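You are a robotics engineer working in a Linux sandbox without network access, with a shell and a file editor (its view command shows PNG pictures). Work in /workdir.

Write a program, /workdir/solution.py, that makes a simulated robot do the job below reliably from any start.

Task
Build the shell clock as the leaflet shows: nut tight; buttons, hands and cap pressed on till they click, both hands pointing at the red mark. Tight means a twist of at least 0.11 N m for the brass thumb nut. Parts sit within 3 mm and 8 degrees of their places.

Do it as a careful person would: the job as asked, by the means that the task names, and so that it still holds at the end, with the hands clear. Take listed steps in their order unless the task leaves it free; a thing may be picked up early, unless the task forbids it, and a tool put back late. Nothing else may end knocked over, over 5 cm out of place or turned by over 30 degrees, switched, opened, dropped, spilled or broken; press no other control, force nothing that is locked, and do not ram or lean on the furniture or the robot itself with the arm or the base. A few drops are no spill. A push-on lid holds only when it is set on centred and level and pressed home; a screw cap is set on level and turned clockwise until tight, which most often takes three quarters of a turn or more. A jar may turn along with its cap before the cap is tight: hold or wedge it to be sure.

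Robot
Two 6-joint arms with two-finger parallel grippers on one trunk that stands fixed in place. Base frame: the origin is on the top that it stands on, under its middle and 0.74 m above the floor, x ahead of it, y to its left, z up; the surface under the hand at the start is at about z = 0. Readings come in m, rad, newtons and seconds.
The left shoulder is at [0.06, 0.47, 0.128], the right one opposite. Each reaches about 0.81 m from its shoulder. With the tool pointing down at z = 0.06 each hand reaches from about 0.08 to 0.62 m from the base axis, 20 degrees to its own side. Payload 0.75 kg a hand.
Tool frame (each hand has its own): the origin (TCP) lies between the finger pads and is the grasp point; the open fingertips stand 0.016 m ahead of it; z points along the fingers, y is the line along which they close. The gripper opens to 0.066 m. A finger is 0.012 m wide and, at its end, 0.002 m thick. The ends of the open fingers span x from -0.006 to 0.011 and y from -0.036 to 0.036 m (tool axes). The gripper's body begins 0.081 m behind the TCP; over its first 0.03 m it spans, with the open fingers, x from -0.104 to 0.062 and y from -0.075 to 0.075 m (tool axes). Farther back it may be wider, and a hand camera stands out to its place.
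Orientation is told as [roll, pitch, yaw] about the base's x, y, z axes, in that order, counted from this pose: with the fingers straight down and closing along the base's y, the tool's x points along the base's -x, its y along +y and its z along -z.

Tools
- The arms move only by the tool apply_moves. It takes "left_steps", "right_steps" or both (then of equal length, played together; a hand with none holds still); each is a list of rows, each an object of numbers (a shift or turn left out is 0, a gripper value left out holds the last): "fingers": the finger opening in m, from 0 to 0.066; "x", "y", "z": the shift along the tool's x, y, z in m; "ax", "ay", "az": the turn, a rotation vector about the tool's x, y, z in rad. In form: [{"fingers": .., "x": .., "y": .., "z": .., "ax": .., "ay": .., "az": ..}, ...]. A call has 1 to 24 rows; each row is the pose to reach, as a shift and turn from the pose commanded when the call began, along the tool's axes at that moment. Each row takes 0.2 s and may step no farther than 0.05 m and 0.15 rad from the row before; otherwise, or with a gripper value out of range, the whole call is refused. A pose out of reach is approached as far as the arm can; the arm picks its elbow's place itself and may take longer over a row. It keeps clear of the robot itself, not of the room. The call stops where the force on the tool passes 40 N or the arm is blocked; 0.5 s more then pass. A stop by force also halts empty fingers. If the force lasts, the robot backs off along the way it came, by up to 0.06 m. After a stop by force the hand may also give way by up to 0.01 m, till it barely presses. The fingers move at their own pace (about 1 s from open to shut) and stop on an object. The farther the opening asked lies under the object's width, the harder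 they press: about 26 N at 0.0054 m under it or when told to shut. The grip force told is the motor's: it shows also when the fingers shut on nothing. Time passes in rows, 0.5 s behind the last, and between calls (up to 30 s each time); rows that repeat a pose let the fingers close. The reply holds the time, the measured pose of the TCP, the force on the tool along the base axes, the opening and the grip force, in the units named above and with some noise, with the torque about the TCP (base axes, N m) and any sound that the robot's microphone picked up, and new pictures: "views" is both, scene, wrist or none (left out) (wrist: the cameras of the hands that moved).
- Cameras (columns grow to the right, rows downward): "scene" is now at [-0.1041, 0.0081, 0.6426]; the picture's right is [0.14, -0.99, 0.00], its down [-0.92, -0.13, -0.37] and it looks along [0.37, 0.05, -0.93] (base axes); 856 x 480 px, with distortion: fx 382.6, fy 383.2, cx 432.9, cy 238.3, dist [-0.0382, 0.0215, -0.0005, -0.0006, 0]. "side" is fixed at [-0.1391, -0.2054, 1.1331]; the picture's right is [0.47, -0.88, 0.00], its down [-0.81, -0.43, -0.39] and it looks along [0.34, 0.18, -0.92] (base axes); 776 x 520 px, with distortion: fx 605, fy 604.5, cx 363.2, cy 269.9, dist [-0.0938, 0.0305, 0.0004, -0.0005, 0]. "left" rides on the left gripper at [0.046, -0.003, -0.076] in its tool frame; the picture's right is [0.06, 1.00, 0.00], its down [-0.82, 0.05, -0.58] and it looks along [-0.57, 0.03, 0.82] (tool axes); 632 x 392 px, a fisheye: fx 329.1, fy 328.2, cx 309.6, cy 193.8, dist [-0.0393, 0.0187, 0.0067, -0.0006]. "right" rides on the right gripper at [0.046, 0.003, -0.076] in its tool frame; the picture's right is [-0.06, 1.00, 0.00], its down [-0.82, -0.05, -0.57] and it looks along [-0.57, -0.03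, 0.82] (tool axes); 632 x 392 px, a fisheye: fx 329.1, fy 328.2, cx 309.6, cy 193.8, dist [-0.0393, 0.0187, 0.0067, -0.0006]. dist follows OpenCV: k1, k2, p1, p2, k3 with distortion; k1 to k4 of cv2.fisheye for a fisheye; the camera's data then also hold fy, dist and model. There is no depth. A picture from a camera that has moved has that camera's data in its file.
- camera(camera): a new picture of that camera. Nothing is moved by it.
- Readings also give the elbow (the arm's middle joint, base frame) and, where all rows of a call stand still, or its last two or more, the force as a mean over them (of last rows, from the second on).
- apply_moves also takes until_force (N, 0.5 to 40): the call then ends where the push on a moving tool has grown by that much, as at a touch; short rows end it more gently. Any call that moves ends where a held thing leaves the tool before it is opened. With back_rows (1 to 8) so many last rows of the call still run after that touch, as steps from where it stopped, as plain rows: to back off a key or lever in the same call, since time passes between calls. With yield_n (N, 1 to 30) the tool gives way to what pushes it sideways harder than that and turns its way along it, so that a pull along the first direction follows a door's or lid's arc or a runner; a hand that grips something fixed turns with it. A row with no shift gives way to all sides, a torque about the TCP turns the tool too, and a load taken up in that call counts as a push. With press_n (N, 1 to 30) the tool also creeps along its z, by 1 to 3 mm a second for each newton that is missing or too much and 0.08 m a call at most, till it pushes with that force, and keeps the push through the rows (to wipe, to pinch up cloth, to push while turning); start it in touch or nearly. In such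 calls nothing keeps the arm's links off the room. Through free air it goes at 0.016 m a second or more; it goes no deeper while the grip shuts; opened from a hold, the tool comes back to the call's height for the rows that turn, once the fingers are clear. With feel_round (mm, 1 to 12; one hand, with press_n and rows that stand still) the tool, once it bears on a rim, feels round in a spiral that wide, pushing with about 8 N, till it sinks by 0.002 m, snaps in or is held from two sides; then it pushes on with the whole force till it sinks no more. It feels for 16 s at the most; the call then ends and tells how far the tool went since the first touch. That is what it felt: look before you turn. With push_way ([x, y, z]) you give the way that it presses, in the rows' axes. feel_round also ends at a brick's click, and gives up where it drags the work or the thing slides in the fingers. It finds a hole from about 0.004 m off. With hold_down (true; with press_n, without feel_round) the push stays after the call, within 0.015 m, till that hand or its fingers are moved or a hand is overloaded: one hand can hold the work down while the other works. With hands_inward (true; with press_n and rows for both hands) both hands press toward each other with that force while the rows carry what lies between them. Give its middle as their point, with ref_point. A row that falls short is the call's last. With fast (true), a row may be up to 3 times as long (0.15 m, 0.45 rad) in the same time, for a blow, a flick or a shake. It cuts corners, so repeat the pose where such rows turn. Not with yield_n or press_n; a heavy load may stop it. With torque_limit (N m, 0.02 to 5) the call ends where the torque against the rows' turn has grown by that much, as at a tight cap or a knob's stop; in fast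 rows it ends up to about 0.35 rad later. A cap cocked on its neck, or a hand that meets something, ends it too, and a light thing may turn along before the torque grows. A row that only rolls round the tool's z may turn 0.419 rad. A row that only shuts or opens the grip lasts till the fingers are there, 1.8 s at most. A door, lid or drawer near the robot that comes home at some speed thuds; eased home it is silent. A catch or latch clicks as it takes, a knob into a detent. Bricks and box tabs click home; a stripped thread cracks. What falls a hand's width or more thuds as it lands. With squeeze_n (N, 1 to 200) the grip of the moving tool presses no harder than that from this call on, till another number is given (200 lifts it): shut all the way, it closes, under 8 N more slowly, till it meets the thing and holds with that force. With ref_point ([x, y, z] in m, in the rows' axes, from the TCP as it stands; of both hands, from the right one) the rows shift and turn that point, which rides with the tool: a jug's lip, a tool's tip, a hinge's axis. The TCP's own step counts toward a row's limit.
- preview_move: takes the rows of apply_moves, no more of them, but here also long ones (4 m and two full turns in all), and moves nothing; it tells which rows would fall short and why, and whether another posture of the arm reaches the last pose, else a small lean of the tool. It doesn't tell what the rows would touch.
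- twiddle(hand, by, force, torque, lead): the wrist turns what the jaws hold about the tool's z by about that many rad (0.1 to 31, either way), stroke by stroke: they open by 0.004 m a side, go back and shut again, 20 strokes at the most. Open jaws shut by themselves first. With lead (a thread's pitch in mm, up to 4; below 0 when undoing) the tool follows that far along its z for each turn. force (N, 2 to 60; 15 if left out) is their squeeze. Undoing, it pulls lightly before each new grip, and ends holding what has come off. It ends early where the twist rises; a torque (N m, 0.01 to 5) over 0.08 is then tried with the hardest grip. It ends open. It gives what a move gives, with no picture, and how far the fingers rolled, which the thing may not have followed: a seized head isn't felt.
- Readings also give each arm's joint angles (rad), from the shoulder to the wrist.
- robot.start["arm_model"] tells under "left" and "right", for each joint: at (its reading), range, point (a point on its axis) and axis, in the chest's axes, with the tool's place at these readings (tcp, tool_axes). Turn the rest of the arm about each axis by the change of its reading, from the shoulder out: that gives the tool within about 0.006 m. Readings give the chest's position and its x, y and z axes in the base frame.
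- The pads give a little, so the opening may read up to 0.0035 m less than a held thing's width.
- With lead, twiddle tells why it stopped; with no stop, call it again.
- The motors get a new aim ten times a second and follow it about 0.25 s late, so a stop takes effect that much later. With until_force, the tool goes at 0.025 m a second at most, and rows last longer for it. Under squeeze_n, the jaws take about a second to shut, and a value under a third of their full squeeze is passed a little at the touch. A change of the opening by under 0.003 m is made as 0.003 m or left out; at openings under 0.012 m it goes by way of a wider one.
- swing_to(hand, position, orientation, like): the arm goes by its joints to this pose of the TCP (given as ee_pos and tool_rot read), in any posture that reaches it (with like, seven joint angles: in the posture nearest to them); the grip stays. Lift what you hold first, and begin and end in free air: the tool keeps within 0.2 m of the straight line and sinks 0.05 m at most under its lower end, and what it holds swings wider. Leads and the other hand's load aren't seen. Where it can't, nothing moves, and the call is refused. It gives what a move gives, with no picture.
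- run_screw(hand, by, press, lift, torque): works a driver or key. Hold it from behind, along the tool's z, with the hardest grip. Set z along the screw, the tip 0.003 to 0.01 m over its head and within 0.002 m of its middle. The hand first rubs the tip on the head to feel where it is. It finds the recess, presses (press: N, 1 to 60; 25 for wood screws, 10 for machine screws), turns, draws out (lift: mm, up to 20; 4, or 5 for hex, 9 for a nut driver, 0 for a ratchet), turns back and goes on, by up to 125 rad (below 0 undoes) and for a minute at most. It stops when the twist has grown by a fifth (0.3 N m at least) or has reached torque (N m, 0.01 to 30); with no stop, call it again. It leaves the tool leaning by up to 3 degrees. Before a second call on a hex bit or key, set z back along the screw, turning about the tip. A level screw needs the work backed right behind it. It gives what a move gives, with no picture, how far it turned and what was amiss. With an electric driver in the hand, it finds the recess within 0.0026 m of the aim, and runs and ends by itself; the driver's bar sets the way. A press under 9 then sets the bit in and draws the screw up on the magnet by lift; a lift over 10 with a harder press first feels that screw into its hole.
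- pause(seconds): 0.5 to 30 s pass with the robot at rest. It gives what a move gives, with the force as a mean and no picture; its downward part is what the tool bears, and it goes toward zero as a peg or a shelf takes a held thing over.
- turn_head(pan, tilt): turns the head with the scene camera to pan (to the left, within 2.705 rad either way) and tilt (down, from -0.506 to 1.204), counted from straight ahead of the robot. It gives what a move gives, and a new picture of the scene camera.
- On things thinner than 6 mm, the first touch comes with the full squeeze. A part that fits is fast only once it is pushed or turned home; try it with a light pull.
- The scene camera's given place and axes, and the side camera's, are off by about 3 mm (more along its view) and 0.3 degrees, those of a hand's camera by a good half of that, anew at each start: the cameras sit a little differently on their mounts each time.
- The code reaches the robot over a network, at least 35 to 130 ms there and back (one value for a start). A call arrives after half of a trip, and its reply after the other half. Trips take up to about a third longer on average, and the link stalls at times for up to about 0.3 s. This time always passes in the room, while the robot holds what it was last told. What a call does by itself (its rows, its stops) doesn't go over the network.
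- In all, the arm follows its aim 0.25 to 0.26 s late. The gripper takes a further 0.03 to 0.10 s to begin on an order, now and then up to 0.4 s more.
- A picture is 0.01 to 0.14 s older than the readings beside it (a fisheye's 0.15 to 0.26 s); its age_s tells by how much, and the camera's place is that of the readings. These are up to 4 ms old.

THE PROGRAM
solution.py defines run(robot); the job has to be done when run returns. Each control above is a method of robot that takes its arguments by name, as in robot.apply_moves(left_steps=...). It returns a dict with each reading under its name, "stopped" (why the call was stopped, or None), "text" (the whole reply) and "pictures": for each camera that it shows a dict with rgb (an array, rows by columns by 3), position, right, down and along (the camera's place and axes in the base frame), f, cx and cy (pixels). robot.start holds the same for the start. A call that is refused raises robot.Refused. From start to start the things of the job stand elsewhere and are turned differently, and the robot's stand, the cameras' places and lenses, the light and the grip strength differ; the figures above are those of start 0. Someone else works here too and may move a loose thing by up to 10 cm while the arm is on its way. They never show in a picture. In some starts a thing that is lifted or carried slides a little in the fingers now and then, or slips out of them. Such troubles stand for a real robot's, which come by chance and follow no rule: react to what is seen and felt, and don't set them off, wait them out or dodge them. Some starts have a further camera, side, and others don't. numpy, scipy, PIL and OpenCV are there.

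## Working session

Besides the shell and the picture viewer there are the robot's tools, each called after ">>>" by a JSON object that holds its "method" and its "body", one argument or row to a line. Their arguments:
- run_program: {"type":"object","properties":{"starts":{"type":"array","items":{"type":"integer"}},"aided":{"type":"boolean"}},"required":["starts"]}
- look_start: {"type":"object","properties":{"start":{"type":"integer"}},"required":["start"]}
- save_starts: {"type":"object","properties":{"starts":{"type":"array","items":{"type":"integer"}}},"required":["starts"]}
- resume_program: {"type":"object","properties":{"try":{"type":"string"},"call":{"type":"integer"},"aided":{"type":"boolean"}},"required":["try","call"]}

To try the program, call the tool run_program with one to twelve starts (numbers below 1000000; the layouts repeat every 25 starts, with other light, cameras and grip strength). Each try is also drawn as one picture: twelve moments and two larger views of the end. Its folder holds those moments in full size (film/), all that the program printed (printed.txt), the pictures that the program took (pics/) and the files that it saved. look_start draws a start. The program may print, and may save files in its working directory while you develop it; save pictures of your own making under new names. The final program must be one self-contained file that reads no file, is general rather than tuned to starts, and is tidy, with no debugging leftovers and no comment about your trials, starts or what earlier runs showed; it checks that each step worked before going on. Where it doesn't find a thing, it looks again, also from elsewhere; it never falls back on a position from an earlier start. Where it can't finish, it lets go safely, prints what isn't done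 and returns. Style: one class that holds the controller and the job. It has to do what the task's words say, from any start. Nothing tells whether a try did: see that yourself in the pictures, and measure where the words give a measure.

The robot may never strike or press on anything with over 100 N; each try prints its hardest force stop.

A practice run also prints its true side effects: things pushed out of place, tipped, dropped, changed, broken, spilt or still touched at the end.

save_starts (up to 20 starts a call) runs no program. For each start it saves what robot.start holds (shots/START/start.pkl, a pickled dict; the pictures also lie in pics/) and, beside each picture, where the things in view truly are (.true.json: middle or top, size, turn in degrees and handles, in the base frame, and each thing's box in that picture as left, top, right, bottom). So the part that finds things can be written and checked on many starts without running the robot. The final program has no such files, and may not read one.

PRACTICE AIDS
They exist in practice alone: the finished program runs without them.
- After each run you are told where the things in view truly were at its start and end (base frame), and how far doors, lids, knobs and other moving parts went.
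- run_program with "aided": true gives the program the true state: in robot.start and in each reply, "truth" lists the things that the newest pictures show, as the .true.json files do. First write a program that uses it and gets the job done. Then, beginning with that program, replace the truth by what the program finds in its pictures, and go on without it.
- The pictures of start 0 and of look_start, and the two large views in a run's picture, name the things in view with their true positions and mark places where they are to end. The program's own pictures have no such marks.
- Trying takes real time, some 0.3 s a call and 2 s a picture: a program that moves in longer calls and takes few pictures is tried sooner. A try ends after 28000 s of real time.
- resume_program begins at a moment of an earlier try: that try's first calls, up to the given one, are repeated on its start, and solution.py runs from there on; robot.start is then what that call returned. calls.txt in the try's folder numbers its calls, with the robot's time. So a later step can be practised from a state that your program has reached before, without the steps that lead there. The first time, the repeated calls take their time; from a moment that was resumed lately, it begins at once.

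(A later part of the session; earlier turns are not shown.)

```bash
cd /workdir; ls; ls src dev; wc src/*.py
```

```text
__pycache__
dev
montage.py
pics
runs
shots
solution.py
src
start0
view
dev:
__pycache__
a1.py
base.py
build.py
c1.py
c2.py
c3.py
c4.py
cam.py
clock.py
col.py
e1.py
e2.py
ed.py
f1.py
f2.py
f3.py
f4.py
f5.py
fit0.py
h1.py
h2.py
held.pkl
k1.py
k2.pkl
k2.py
k3.py
k4.py
kin.py
ld.py
loose.pkl
m1.py
m2.py
m3.py
m4.py
m5.py
m6.py
mk_held.py
mk_loose.py
mk_loose2.py
o0
o1
ov.py
p1.py
p2.py
p3.py
p4.py
pic.py
q1.pkl
q1.py
q2.py
q3.py
q4.py
q5.py
r1.py
raw.py
s1.py
sh1.py
sm.py
st.sh
sv.py
t1.pkl
t1.py
t2.py
t3.py
t_held.py
t_loose.py
up1.py
v1.py
v2.py
v3.py
wrap.py

src:
a_head.py
b_geom.py
c_vision.py
d_top.py
e_ctrl.py
f_plan.py
g_job.py
   95   789  5172 src/a_head.py
  115   570  4282 src/b_geom.py
  275  1794 13555 src/c_vision.py
  144   940  7691 src/d_top.py
  382  2160 18912 src/e_ctrl.py
  216  1503 12390 src/f_plan.py
  425  2223 20377 src/g_job.py
 1652  9979 82379 total
```

```bash
cd /workdir; cat src/a_head.py src/b_geom.py src/c_vision.py
```

```text
"""Build the shell clock of the leaflet with a two-armed robot.

The head camera finds the mat, the clock face and the loose parts. The hand cameras fit
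outline models to them, to the held part and to the fingers, and a Kalman filter learns
the arms' joint offsets from every sight of the face. Each part is picked with the tool
leaning only as far as the reach demands, and is passed over the table to the other arm
where one arm cannot do both ends.
"""
from collections import namedtuple
from functools import partial
from itertools import product
from types import SimpleNamespace

import cv2
import numpy as np
from numpy.linalg import inv, norm
from scipy import ndimage
from scipy.linalg import block_diag
from scipy.optimize import linear_sum_assignment

# ---------------------------------------------------------------- the kit (metres)

MAT_TOP = 0.012
FACE_TOP = 0.042
FACE_RADIUS = 0.1148
FACE_THICKNESS = 0.010
PEG_CIRCLE = 0.089
PEG_RADIUS = 0.0029
PEG_HEIGHT = 0.0065
SPINDLE_HEIGHT = 0.046
LEAFLET_WIDTH = 0.42
LEAFLET_GAP = 0.012
LEAFLET_LEAN = 0.48

# wall: height of the side that is gripped; tips: how far above the foot the fingers end;
# ledge: height above the face of the first tight step that the hole has to pass;
# seat: height above the face when mounted; colour: as a multiple of the mat's.
Kind = namedtuple('Kind', 'radius wall bevel height hole blade stand tips ledge seat colour')
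KINDS = {kind: Kind(*np.array(sizes) / 1000, colour) for kind, sizes, colour in (
    ('starfish', (16, 10, 1, 13, 0, 0, 0, 2.5, 6.5, 0), (1.90, 1.15, 0.55)),
    ('scallop', (16, 10, 1, 16, 0, 0, 0, 2.5, 6.5, 0), (1.90, 1.25, 1.28)),
    ('cockle', (16, 10, 1, 18, 0, 0, 0, 2.5, 6.5, 0), (1.95, 1.82, 1.70)),
    ('sea glass', (16, 10, 1, 17, 0, 0, 0, 2.5, 6.5, 0), (0.55, 1.05, 0.95)),
    ('washer', (13.7, 4, 0, 4, 4.8, 0, 8, -1, 18.5, 0), (1.55, 1.15, 0.78)),
    ('sand dollar', (27, 4, 0, 7, 4.5, 0, 8, -1, 18.5, 4), (1.90, 1.82, 1.70)),
    ('nut', (12.2, 8, 0, 8, 4, 0, 0, 2, 28, 11), (1.75, 1.50, 0.80)),
    ('hour hand', (8, 7, 0, 7, 3.2, 45, 0, 1.5, 29, 22), (0.55, 0.65, 1.03)),
    ('minute hand', (8, 7, 0, 7, 2.2, 67, 0, 1.5, 47, 31), (1.55, 0.80, 0.70)),
    ('cap', (7, 8, 0, 13, 0, 0, 0, 2, 46, 38.5), (1.90, 1.82, 1.75)),
)}
# The blades' half widths along their length.
BLADES = {'hour hand': ((0.011, 0.0037), (0.0305, 0.0063), (0.045, 0.0008)),
          'minute hand': ((0.011, 0.003), (0.0455, 0.0045), (0.067, 0.0007))}
BUTTONS = ('starfish', 'scallop', 'cockle', 'sea glass')
LEAST_LEAN = 0.14                                           # rad; a part that leans less counts as level
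SHELL_RADII = {'scallop': 0.0145, 'cockle': 0.0144, 'sea glass': 0.0134}

# The leaflet's steps: a part and the hour of its peg, or None for the spindle.
STEPS = (
    [('starfish', 12)]
    + [('scallop', hour) for hour in (3, 6, 9)]
    + [('cockle', hour) for hour in (1, 5, 7, 11)]
    + [('sea glass', hour) for hour in (2, 4, 8, 10)]
    + [(kind, None) for kind in ('washer', 'sand dollar', 'nut', 'hour hand', 'minute hand', 'cap')]
)

# ---------------------------------------------------------------- the robot

JOINTS = [0, 1, 3, 4, 5, 6]
STIFFNESS = np.array([100, 270, 300, 52, 82, 15.0])         # N m per rad
SHAKE = np.array([5.5, 15, -11, 13, 3, 7]) / 1000           # rad that free a joint's friction
SAG = np.array([0, 0.04, 0.04, 0, 0, 0])                    # rad per metre of lever
ELBOW_OFFSET = 0.196                                        # the elbow's reading with the arm straight
FULL_OPENING = 0.066
PAD = np.array([0.0033, 0, 0.016])                          # middle of the fingertips' edge
# A finger's silhouette as its camera sees it, y counted outward from the pad.
FINGER = np.array([[20.3, 18.4, -35.6], [8.3, 2.5, 16], [8.7, -0.2, 16], [-1.3, -0.2, 16],
                   [-3.5, -0.2, 3.6], [-6.4, -0.2, -13.7], [-13.2, -0.2, -54]]) / 1000

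PARK = (0.30, 0.47, 0.22)
CRUISE = 0.135                                              # height of the TCP between places
BASE_ROOM = 0.146                                           # the robot keeps its knuckles so far from its bases
MAST = (-0.01, 0, 0.05, 0.6)                                # upright cylinders: x, y, radius, top
EASY_TILTS = np.radians([0, 5, 10, 15, 20])
ALL_TILTS = np.radians([0, 5, 10, 15, 20, -10, -20, 25, 30, 35])
PASSING_TILTS = np.radians([0, 10, 20, -10, -20, 30, -30, -35, 40, -40])
ALL_TURNS = np.arange(0, 360, 15)                              # degrees about a round part's axis
NARROW_TURNS = np.r_[-30:31:10, 150:211:10]
FINGER_ROOM = 0.006                                         # between an open finger and the part
RUN_UP = 0.022                                              # length of a repeatable descent
TOUCH = 6.5                                                 # newtons read when the tool bears lightly
LOOK = 0.035                                                # height of the first look over a goal
STROKE = 2.75                                               # the wrist's turn to either side, on the nut
NUT_TWIST = 0.18                                            # N m beyond the wrist's friction; 0.11 is asked


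# ---------------------------------------------------------------- geometry

def frame(position=(0, 0, 0), turn=(0, 0, 0)):
    """The 4 x 4 pose with this position and rotation vector."""
    pose = np.eye(4)
    pose[:3, :3] = cv2.Rodrigues(np.array(turn, float))[0]
    pose[:3, 3] = position
    return pose


def frame_of_axes(position, axes):
    """The pose whose x, y and z axes are nearest to the three given ones."""
    left, _, right = np.linalg.svd(np.array(axes, float).T)
    pose = frame(position)
    pose[:3, :3] = left @ right
    return pose


def twist(pose):
    """Position and rotation vector of a pose, as six numbers."""
    turn = pose[:3, :3]
    axis = np.array([turn[2, 1] - turn[1, 2], turn[0, 2] - turn[2, 0], turn[1, 0] - turn[0, 1]])
    angle = np.arctan2(norm(axis), np.trace(turn) - 1)
    return np.r_[pose[:3, 3], axis * angle / max(norm(axis), 1e-12)]


def apply(pose, points):
    return np.asarray(points, float) @ pose[:3, :3].T + pose[:3, 3]


def level(x, y, z, heading=0.0):
    return frame((x, y, z), (0, 0, heading))


def raised(pose, height):
    return frame((0, 0, height)) @ pose


def heading_of(vector):
    return np.arctan2(vector[1], vector[0])


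def slant_of(pose):
    """The angle between a pose's z axis and the vertical."""
    return np.arccos(np.clip(pose[2, 2], -1, 1))


def wrap(angle):
    return (angle + np.pi) % (2 * np.pi) - np.pi


def spread_of(*deviations):
    return np.diag(np.square(np.hstack(deviations)))


DOWN = np.diag([-1.0, 1, -1, 1])


def tool_frame(position, rotation):
    """The pose that a reading's position and [roll, pitch, yaw] tell."""
    roll, pitch, yaw = rotation
    return frame(position, (0, 0, yaw)) @ frame(turn=(0, pitch, 0)) @ frame(turn=(roll, 0, 0)) @ DOWN


def grasp(kind, tilt, tips):
    """The tool's pose in a part's frame, leaning along its x, the lower corner of the tips so high."""
    middle = max(KINDS[kind].wall / 2, tips + 0.002)
    overlap = (middle - tips - 0.005 * abs(np.sin(tilt))) / np.cos(tilt)
    return frame((0, 0, middle), (0, -tilt, 0)) @ DOWN @ frame(np.array([0, 0, overlap]) - PAD)


def forward(chain, angles):
    """The tool's pose and Jacobian at these joint angles."""
    pose, axes, points = np.eye(4), [], []
    for axis, point, angle in zip(chain.axes, chain.points, angles - chain.angles):
        axes.append(pose[:3, :3] @ axis)
        points.append(apply(pose, point))
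        joint = frame(turn=axis * angle)
        joint[:3, 3] = point - joint[:3, :3] @ point
        pose = pose @ joint
    pose = pose @ chain.tool
    return pose, np.vstack([np.cross(axes, pose[:3, 3] - np.array(points)).T, np.array(axes).T])


def inverse(chain, pose, angles=None):
    """Joint angles for a pose, near the given ones or else with the elbow up; None if there are none."""
    if angles is None:
        wrist = apply(pose, (0, 0, -chain.hand_length)) - chain.shoulder
        if norm(wrist) > chain.length - 0.001:
            return None
        bearing = heading_of(wrist)
        bend = 2 * np.arccos(norm(wrist) / chain.length)
        shoulder = np.pi / 2 - np.arctan2(wrist[2], norm(wrist[:2])) - bend / 2 + ELBOW_OFFSET
        roll = wrap(heading_of([pose[1, 1], -pose[0, 1]]) - bearing)
        sense = np.sign(chain.axes[0, 2])
        angles = [sense * bearing, shoulder, bend + ELBOW_OFFSET, 0, np.pi - shoulder - bend, -sense * roll]
    angles = np.array(angles, float)
    for _ in range(25):
        reached, jacobian = forward(chain, angles)
        miss = np.r_[pose[:3, 3] - reached[:3, 3], twist(pose @ inv(reached))[3:]]
        if norm(miss) < 1e-6:
            return angles
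        step = np.linalg.solve(jacobian.T @ jacobian + 1e-6 * np.eye(6), jacobian.T @ miss)
        angles += step / max(1, 2 * np.abs(step).max())
    return None


def offset_spread(chain):
    """The covariance of an arm's joint offsets, which turn its tool by degrees but shift it by millimetres only."""
    poses = [frame((x, y * np.sign(chain.shoulder[1]), 0.06)) @ DOWN
             for x, y in ((0.3, 0), (0.4, 0.25), (0.25, 0.25), (0.4, 0.47))]
    shifts = [forward(chain, inverse(chain, pose))[1][:3] / 0.005 for pose in poses]
    return inv(np.eye(6) / 0.06 ** 2 + np.mean([shift.T @ shift for shift in shifts], 0))


# ---------------------------------------------------------------- outlines
# An outline is an array of points on a thing's visible edges, each with the edge's direction.

def circle_edge(x, y, z, radius, count):
    angle = np.arange(count) * 2 * np.pi / count
    cos, sin = np.cos(angle), np.sin(angle)
    return np.c_[x + radius * cos, y + radius * sin, z + 0 * cos, -sin, cos, 0 * cos]


def straight_edges(corners, spacing):
    edges = []
    for start, end in zip(corners[:-1], corners[1:]):
        count = max(1, int(norm(end - start) / spacing))
        edges += [np.r_[start + (end - start) * (i + 0.5) / count, end - start] for i in range(count)]
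    return np.array(edges)


def cylinder_edge(eye, x, y, foot, top, radius, count):
    """The silhouette of an upright cylinder: near side of the foot, far side of the top, flanks."""
    edge = circle_edge(x, y, top, radius, count)
    toward = eye[:2] - (x, y)
    edge[(edge[:, :2] - (x, y)) @ toward > radius ** 2, 2] = foot
    if norm(toward) * (top - foot) > 0.003 * abs(eye[2] - foot) and norm(toward) > 1.5 * radius:
        for side in (-1, 1):
            angle = heading_of(toward) + side * np.arccos(radius / norm(toward))
            flank = np.array([[x + radius * np.cos(angle), y + radius * np.sin(angle), z] for z in (foot, top)])
            edge = np.vstack([edge, straight_edges(flank, 0.002)])
    return edge


def part_outline(kind, eye):
    """A part's silhouette, the near rim of its top, its hole and its blade."""
    part = KINDS[kind]
    rim = circle_edge(0, 0, part.wall - part.bevel, part.radius, 40)
    edges = [cylinder_edge(eye, 0, 0, part.bevel, part.wall - part.bevel, part.radius, 56),
             rim[(rim[:, :2] @ eye[:2] / part.radius - part.radius) * part.wall > 0.0008 * eye[2]]]
    if part.hole:
        edges.append(circle_edge(0, 0, part.height, part.hole, 16))
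    for side in (-1, 1) if part.blade else ():
        corners = np.array([(along, side * half_width, 0.001) for along, half_width in BLADES[kind]])
        edges.append(straight_edges(corners, 0.002))
    return np.vstack(edges)


def loose_outline(kind, eye):
    """A part's outline with the rim of its shell, which is often the clearer edge."""
    shell = [circle_edge(0, 0, 0.0105, SHELL_RADII[kind], 48)] if kind in SHELL_RADII else []
    return np.vstack([part_outline(kind, eye)] + shell)


def peg_place(hour):
    """A peg's x and y in the face's frame, whose x points at the red mark."""
    return PEG_CIRCLE * np.cos(hour * np.pi / 6), -PEG_CIRCLE * np.sin(hour * np.pi / 6)


def face_outline(placed, eye):
    """The rim, the pegs and the spindle, with the parts that are on them."""
    edges = [cylinder_edge(eye, 0, 0, -FACE_THICKNESS, 0, FACE_RADIUS, 180)]
    taken = {hour: kind for kind, hour in placed}
    for hour in range(1, 13):
        if hour in taken:
            button = KINDS[taken[hour]]
            edges.append(cylinder_edge(eye, *peg_place(hour), button.bevel, button.wall - button.bevel, button.radius, 24))
        else:
            edges.append(cylinder_edge(eye, *peg_place(hour), 0, PEG_HEIGHT, PEG_RADIUS, 12))
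    return np.vstack(edges)


def finger_corners(opening, side):
    return (FINGER + (0, opening / 2, 0)) * (1, side, 1)


def finger_outline(opening):
    return np.vstack([straight_edges(finger_corners(opening, side), 0.0015) for side in (-1, 1)])


# ---------------------------------------------------------------- pictures

def project(lens, points):
    """The pixels of points that are given in the camera's frame."""
    x, y, z = np.moveaxis(points, -1, 0)
    k = lens['dist']
    if lens['model'] == 'fisheye':
        radius = np.hypot(x, y) + 1e-12
        angle = np.minimum(np.arctan2(radius, z), 1.5)
        scale = angle * np.polyval([k[3], k[2], k[1], k[0], 1], angle ** 2) / radius
        x, y = x * scale, y * scale
    else:
        x, y = x / np.maximum(z, 1e-3), y / np.maximum(z, 1e-3)
        square = np.minimum(x * x + y * y, 4)
        scale = np.polyval([k[4], k[1], k[0], 1], square)
        x, y = (x * scale + 2 * k[2] * x * y + k[3] * (square + 2 * x * x),
                y * scale + k[2] * (square + 2 * y * y) + 2 * k[3] * x * y)
    return np.stack([x * lens['f'] + lens['cx'], y * lens['fy'] + lens['cy']], -1)


def camera_frame(picture):
    return frame_of_axes(picture['position'], [picture[axis] for axis in ('right', 'down', 'along')])


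def sample(image, pixels):
    """The image's values at an array of pixels; zero outside it."""
    flat = np.float32(pixels).reshape(-1, pixels.shape[-2], 2)
    values = cv2.remap(image, flat, None, cv2.INTER_LINEAR)
    return values.reshape(pixels.shape[:-1] + image.shape[2:])


def lab_of(rgb):
    return cv2.cvtColor(np.float32(np.clip(rgb, 0, 255)) / 255, cv2.COLOR_RGB2Lab) * np.float32([1, 1.3, 1.3])


def gradients(rgb):
    lab = cv2.GaussianBlur(lab_of(rgb), (0, 0), 0.8)
    return [cv2.Sobel(lab, cv2.CV_32F, dx, 1 - dx, ksize=3, scale=1 / 8) for dx in (1, 0)]


def edge_maps(slopes, count, full):
    """For so many directions, how clearly (0 to 1) an edge runs across each at every pixel."""
    across, down = slopes
    xx, xy, yy = (across * across).sum(2), (across * down).sum(2), (down * down).sum(2)
    total = xx + yy + 1e-6
    strength = np.minimum(np.sqrt(total) / full, 1)
    angles = np.arange(count) * np.pi / count
    return np.float32([strength * ((xx * c * c + 2 * xy * c * s + yy * s * s) / total) ** 2
                       for c, s in zip(np.cos(angles), np.sin(angles))])


def make_view(picture, pose, clear):
    """A picture made ready for fitting: its camera's pose, and the pixels that nothing hides."""
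    slopes = gradients(picture['rgb'])
    coarse = np.array([cv2.GaussianBlur(cv2.dilate(edges, np.ones((3, 3))), (0, 0), 1.5)
                       for edges in edge_maps(slopes, 8, 4)])
    return SimpleNamespace(lens=picture, rgb=picture['rgb'], pose=pose, clear=clear, slopes=slopes, coarse=coarse)


def sight_lines(view, outline, pose):
    """The outline's visible pixels, their normals, and how they move as the pose takes a small step."""
    edge = outline(inv(pose)[:3, 3])
    pixels = project(view.lens, apply(pose, edge[:, :3]))
    seen = sample(view.clear, pixels) > 0.99 if len(edge) else []
    edge, pixels = edge[seen], pixels[seen]
    steps = [edge[:, 3:]] + list(np.eye(3)) + [np.cross(axis, edge[:, :3]) for axis in np.eye(3)]
    moves = [(project(view.lens, apply(pose, edge[:, :3] + 1e-6 * step)) - pixels) / 1e-6 for step in steps]
    normals = moves[0][:, ::-1] * (1, -1) / (norm(moves[0], axis=1, keepdims=True) + 1e-9)
    return pixels, normals, np.stack(moves[1:], -1)


def nearest_edges(view, pixels, normals, reach):
    """For each pixel, how far along its normal the likeliest edge lies, and how far to trust it."""
    offsets = np.arange(-reach, reach + 0.01, 0.5)
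    line = pixels[:, None] + normals[:, None] * offsets[:, None]
    slope = sum(sample(view.slopes[i], line) * normals[:, i, None, None] for i in (0, 1))
    strength = norm(slope, axis=2) * (sample(view.clear, line) > 0.99)
    before, at, after = strength[:, :-2], strength[:, 1:-1], strength[:, 2:]
    peaks = (at >= before) & (at > after) & (before > 0) & (after > 0)
    merit = peaks * (np.minimum(at, 8) + 0.1 * at) * np.exp(-0.85 * (offsets[1:-1] / reach) ** 2)
    rows, best = np.arange(len(pixels)), merit.argmax(1)
    before, at, after = before[rows, best], at[rows, best], after[rows, best]
    shift = 0.25 * (before - after) / np.minimum(before - 2 * at + after, -1e-6)
    return offsets[best + 1] + np.clip(shift, -0.5, 0.5), np.clip((at - 1) / 2, 0, 1) * peaks[rows, best]


def refine(view, outline, expected, spread, step, reaches):
    """Pull an outline onto the picture's edges, starting one step from its expected pose."""
    prior = inv(spread)
    for reach in reaches:
        pixels, normals, moves = sight_lines(view, outline, expected @ frame(step[:3], step[3:]))
        if len(pixels) < 12:
            return SimpleNamespace(score=0, merit=-np.inf)
        offsets, trust = nearest_edges(view, pixels, normals, reach)
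        slopes = np.einsum('ni,nij->nj', normals, moves)
        misses = offsets
        for _ in range(4):
            weights = 2 * trust / (1 + (4 * misses / reach) ** 2)
            information = slopes.T @ (slopes * weights[:, None]) + prior
            change = np.linalg.solve(information, slopes.T @ (weights * offsets) - prior @ step)
            misses = offsets - slopes @ change
        step = step + change
    matches = np.sum(trust * np.exp(-misses ** 2 / 2))
    return SimpleNamespace(pose=expected @ frame(step[:3], step[3:]), step=step, spread=inv(information),
                           score=matches / max(len(pixels), 24), count=len(pixels),
                           merit=matches - 0.4 * len(pixels) - 0.3 * step @ prior @ step)


def best_of(fits):
    return max(fits, key=lambda found: found.merit)


def fit(view, outline, expected, spread):
    """The pose, in the camera's frame, at which an outline lies best on the picture's edges.

    The spread is the covariance of a step, in the thing's own frame, from the expected pose.
    The result's score is the share of the visible outline that found an edge.
    """
    pixels, normals, moves = sight_lines(view, outline, expected)
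    if len(pixels) < 12:
        return SimpleNamespace(score=0, merit=-np.inf)
    steps = 1.3 * np.random.default_rng(0).normal(size=(3000, 6)) @ np.linalg.cholesky(spread).T
    every = 1 + len(pixels) // 120
    shifts = np.einsum('nij,kj->kni', moves[::every], steps)
    places = np.clip(np.int32(np.rint(pixels[::every] + shifts)), 0, np.array(view.clear.shape[::-1]) - 1)
    columns, rows = places[..., 0], places[..., 1]
    directions = np.int32(np.rint(heading_of(normals[::every].T) * 8 / np.pi)) % 8
    merits = (view.coarse[directions, rows, columns] * view.clear[rows, columns]).mean(1)
    starts = [np.zeros(6)]
    for _ in range(5):
        best = merits.argmax()
        starts.append(steps[best])
        merits[norm(shifts - shifts[best], axis=2).mean(1) < 4] = -1
    return best_of(refine(view, outline, expected, spread, start, (8, 6, 4, 3, 3)) for start in starts)


def finger_mask(lens, mount, opening):
    """One where a hand camera looks past its fingers, zero elsewhere."""
    height, width = lens['rgb'].shape[:2]
    columns, rows = np.meshgrid(np.arange(width) - lens['cx'], np.arange(height) - lens['cy'])
    clear = np.float32(np.hypot(columns, rows) < 1.04 * lens['f'])
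    for side, border in ((-1, 0), (1, width)):
        corners = finger_corners(opening, side)
        edge = project(lens, apply(inv(mount), straight_edges(corners, 0.001)[:, :3]))
        shape = np.vstack([[[border, edge[0, 1] - 6]], edge, [[edge[-1, 0], height], [border, height]]])
        cv2.fillPoly(clear, [np.int32(np.rint(shape))], 0)
    return cv2.erode(clear, np.ones((7, 7)), borderValue=0)


def without(view, points):
    """The view with the hull of some points, given in the camera's frame, hidden."""
    hidden = np.zeros(view.clear.shape, np.uint8)
    cv2.fillConvexPoly(hidden, cv2.convexHull(np.int32(np.rint(project(view.lens, points)))), 1)
    return SimpleNamespace(**{**vars(view), 'clear': view.clear * (1 - cv2.dilate(hidden, np.ones((9, 9))))})


def along_ray(eye, point, height):
    """Where the ray from an eye through a point is at this height."""
    return eye + (point - eye) * (eye[2] - height) / (eye[2] - point[2])


def fit_loose(view, thing, floors, leaning, shift):
    """Fit a thing that lies about so far from where it was last seen, level on one of some floors or perhaps leaning.

    Returns its pose in the base frame, or None. How high a part lies is known better from
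    its floor than from its size in the picture. Each floor's height comes with a function
    that tells how far a place lies off that floor.
    """
    part, outline = KINDS[thing.kind], partial(loose_outline, thing.kind)
    middle, fits = frame((0, 0, part.wall / 2)), []

    def height_at(lean):
        return part.radius * np.sin(lean) + part.wall / 2 * abs(np.cos(lean))

    def attempt(floor, lean, way):
        place = along_ray(thing.eye, (thing.pose @ middle)[:3, 3], floor + height_at(lean))
        pose = level(*place, heading_of(thing.pose[:3, 0])) @ frame(turn=(lean * np.cos(way), lean * np.sin(way), 0))
        tilt = 0.1 if lean else 0.02
        spread = spread_of(shift, shift, 0.002 if lean else 0.001, tilt, tilt, 20 * shift)
        found = fit(view, outline, inv(view.pose) @ pose @ inv(middle), spread)
        if found.score:
            found.floor, found.middle = floor, view.pose @ found.pose @ middle
            found.merit -= 8 if lean else 3000 * max(0, floors[floor](found.middle[:3, 3]) - 0.005)
            if not lean or slant_of(found.middle) > LEAST_LEAN:
                fits.append(found)

    for floor in floors:
        attempt(floor, 0, 0)
    if leaning and not any(found.score > 0.85 for found in fits):
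        for lean, way in product((0.3, 0.65), np.arange(8) * np.pi / 4):
            attempt(min(floors), lean, way)
    if not fits or best_of(fits).score < (0.5 if best_of(fits).floor else 0.4):
        return None
    floor, pose = best_of(fits).floor, best_of(fits).middle
    height = floor + height_at(slant_of(pose))
    height = np.clip(pose[2, 3], height - 0.001, height + 0.0015 + 0.015 * slant_of(pose))
    pose[:3, 3] = along_ray(view.pose[:3, 3], pose[:3, 3], height)
    return pose @ inv(middle)
```

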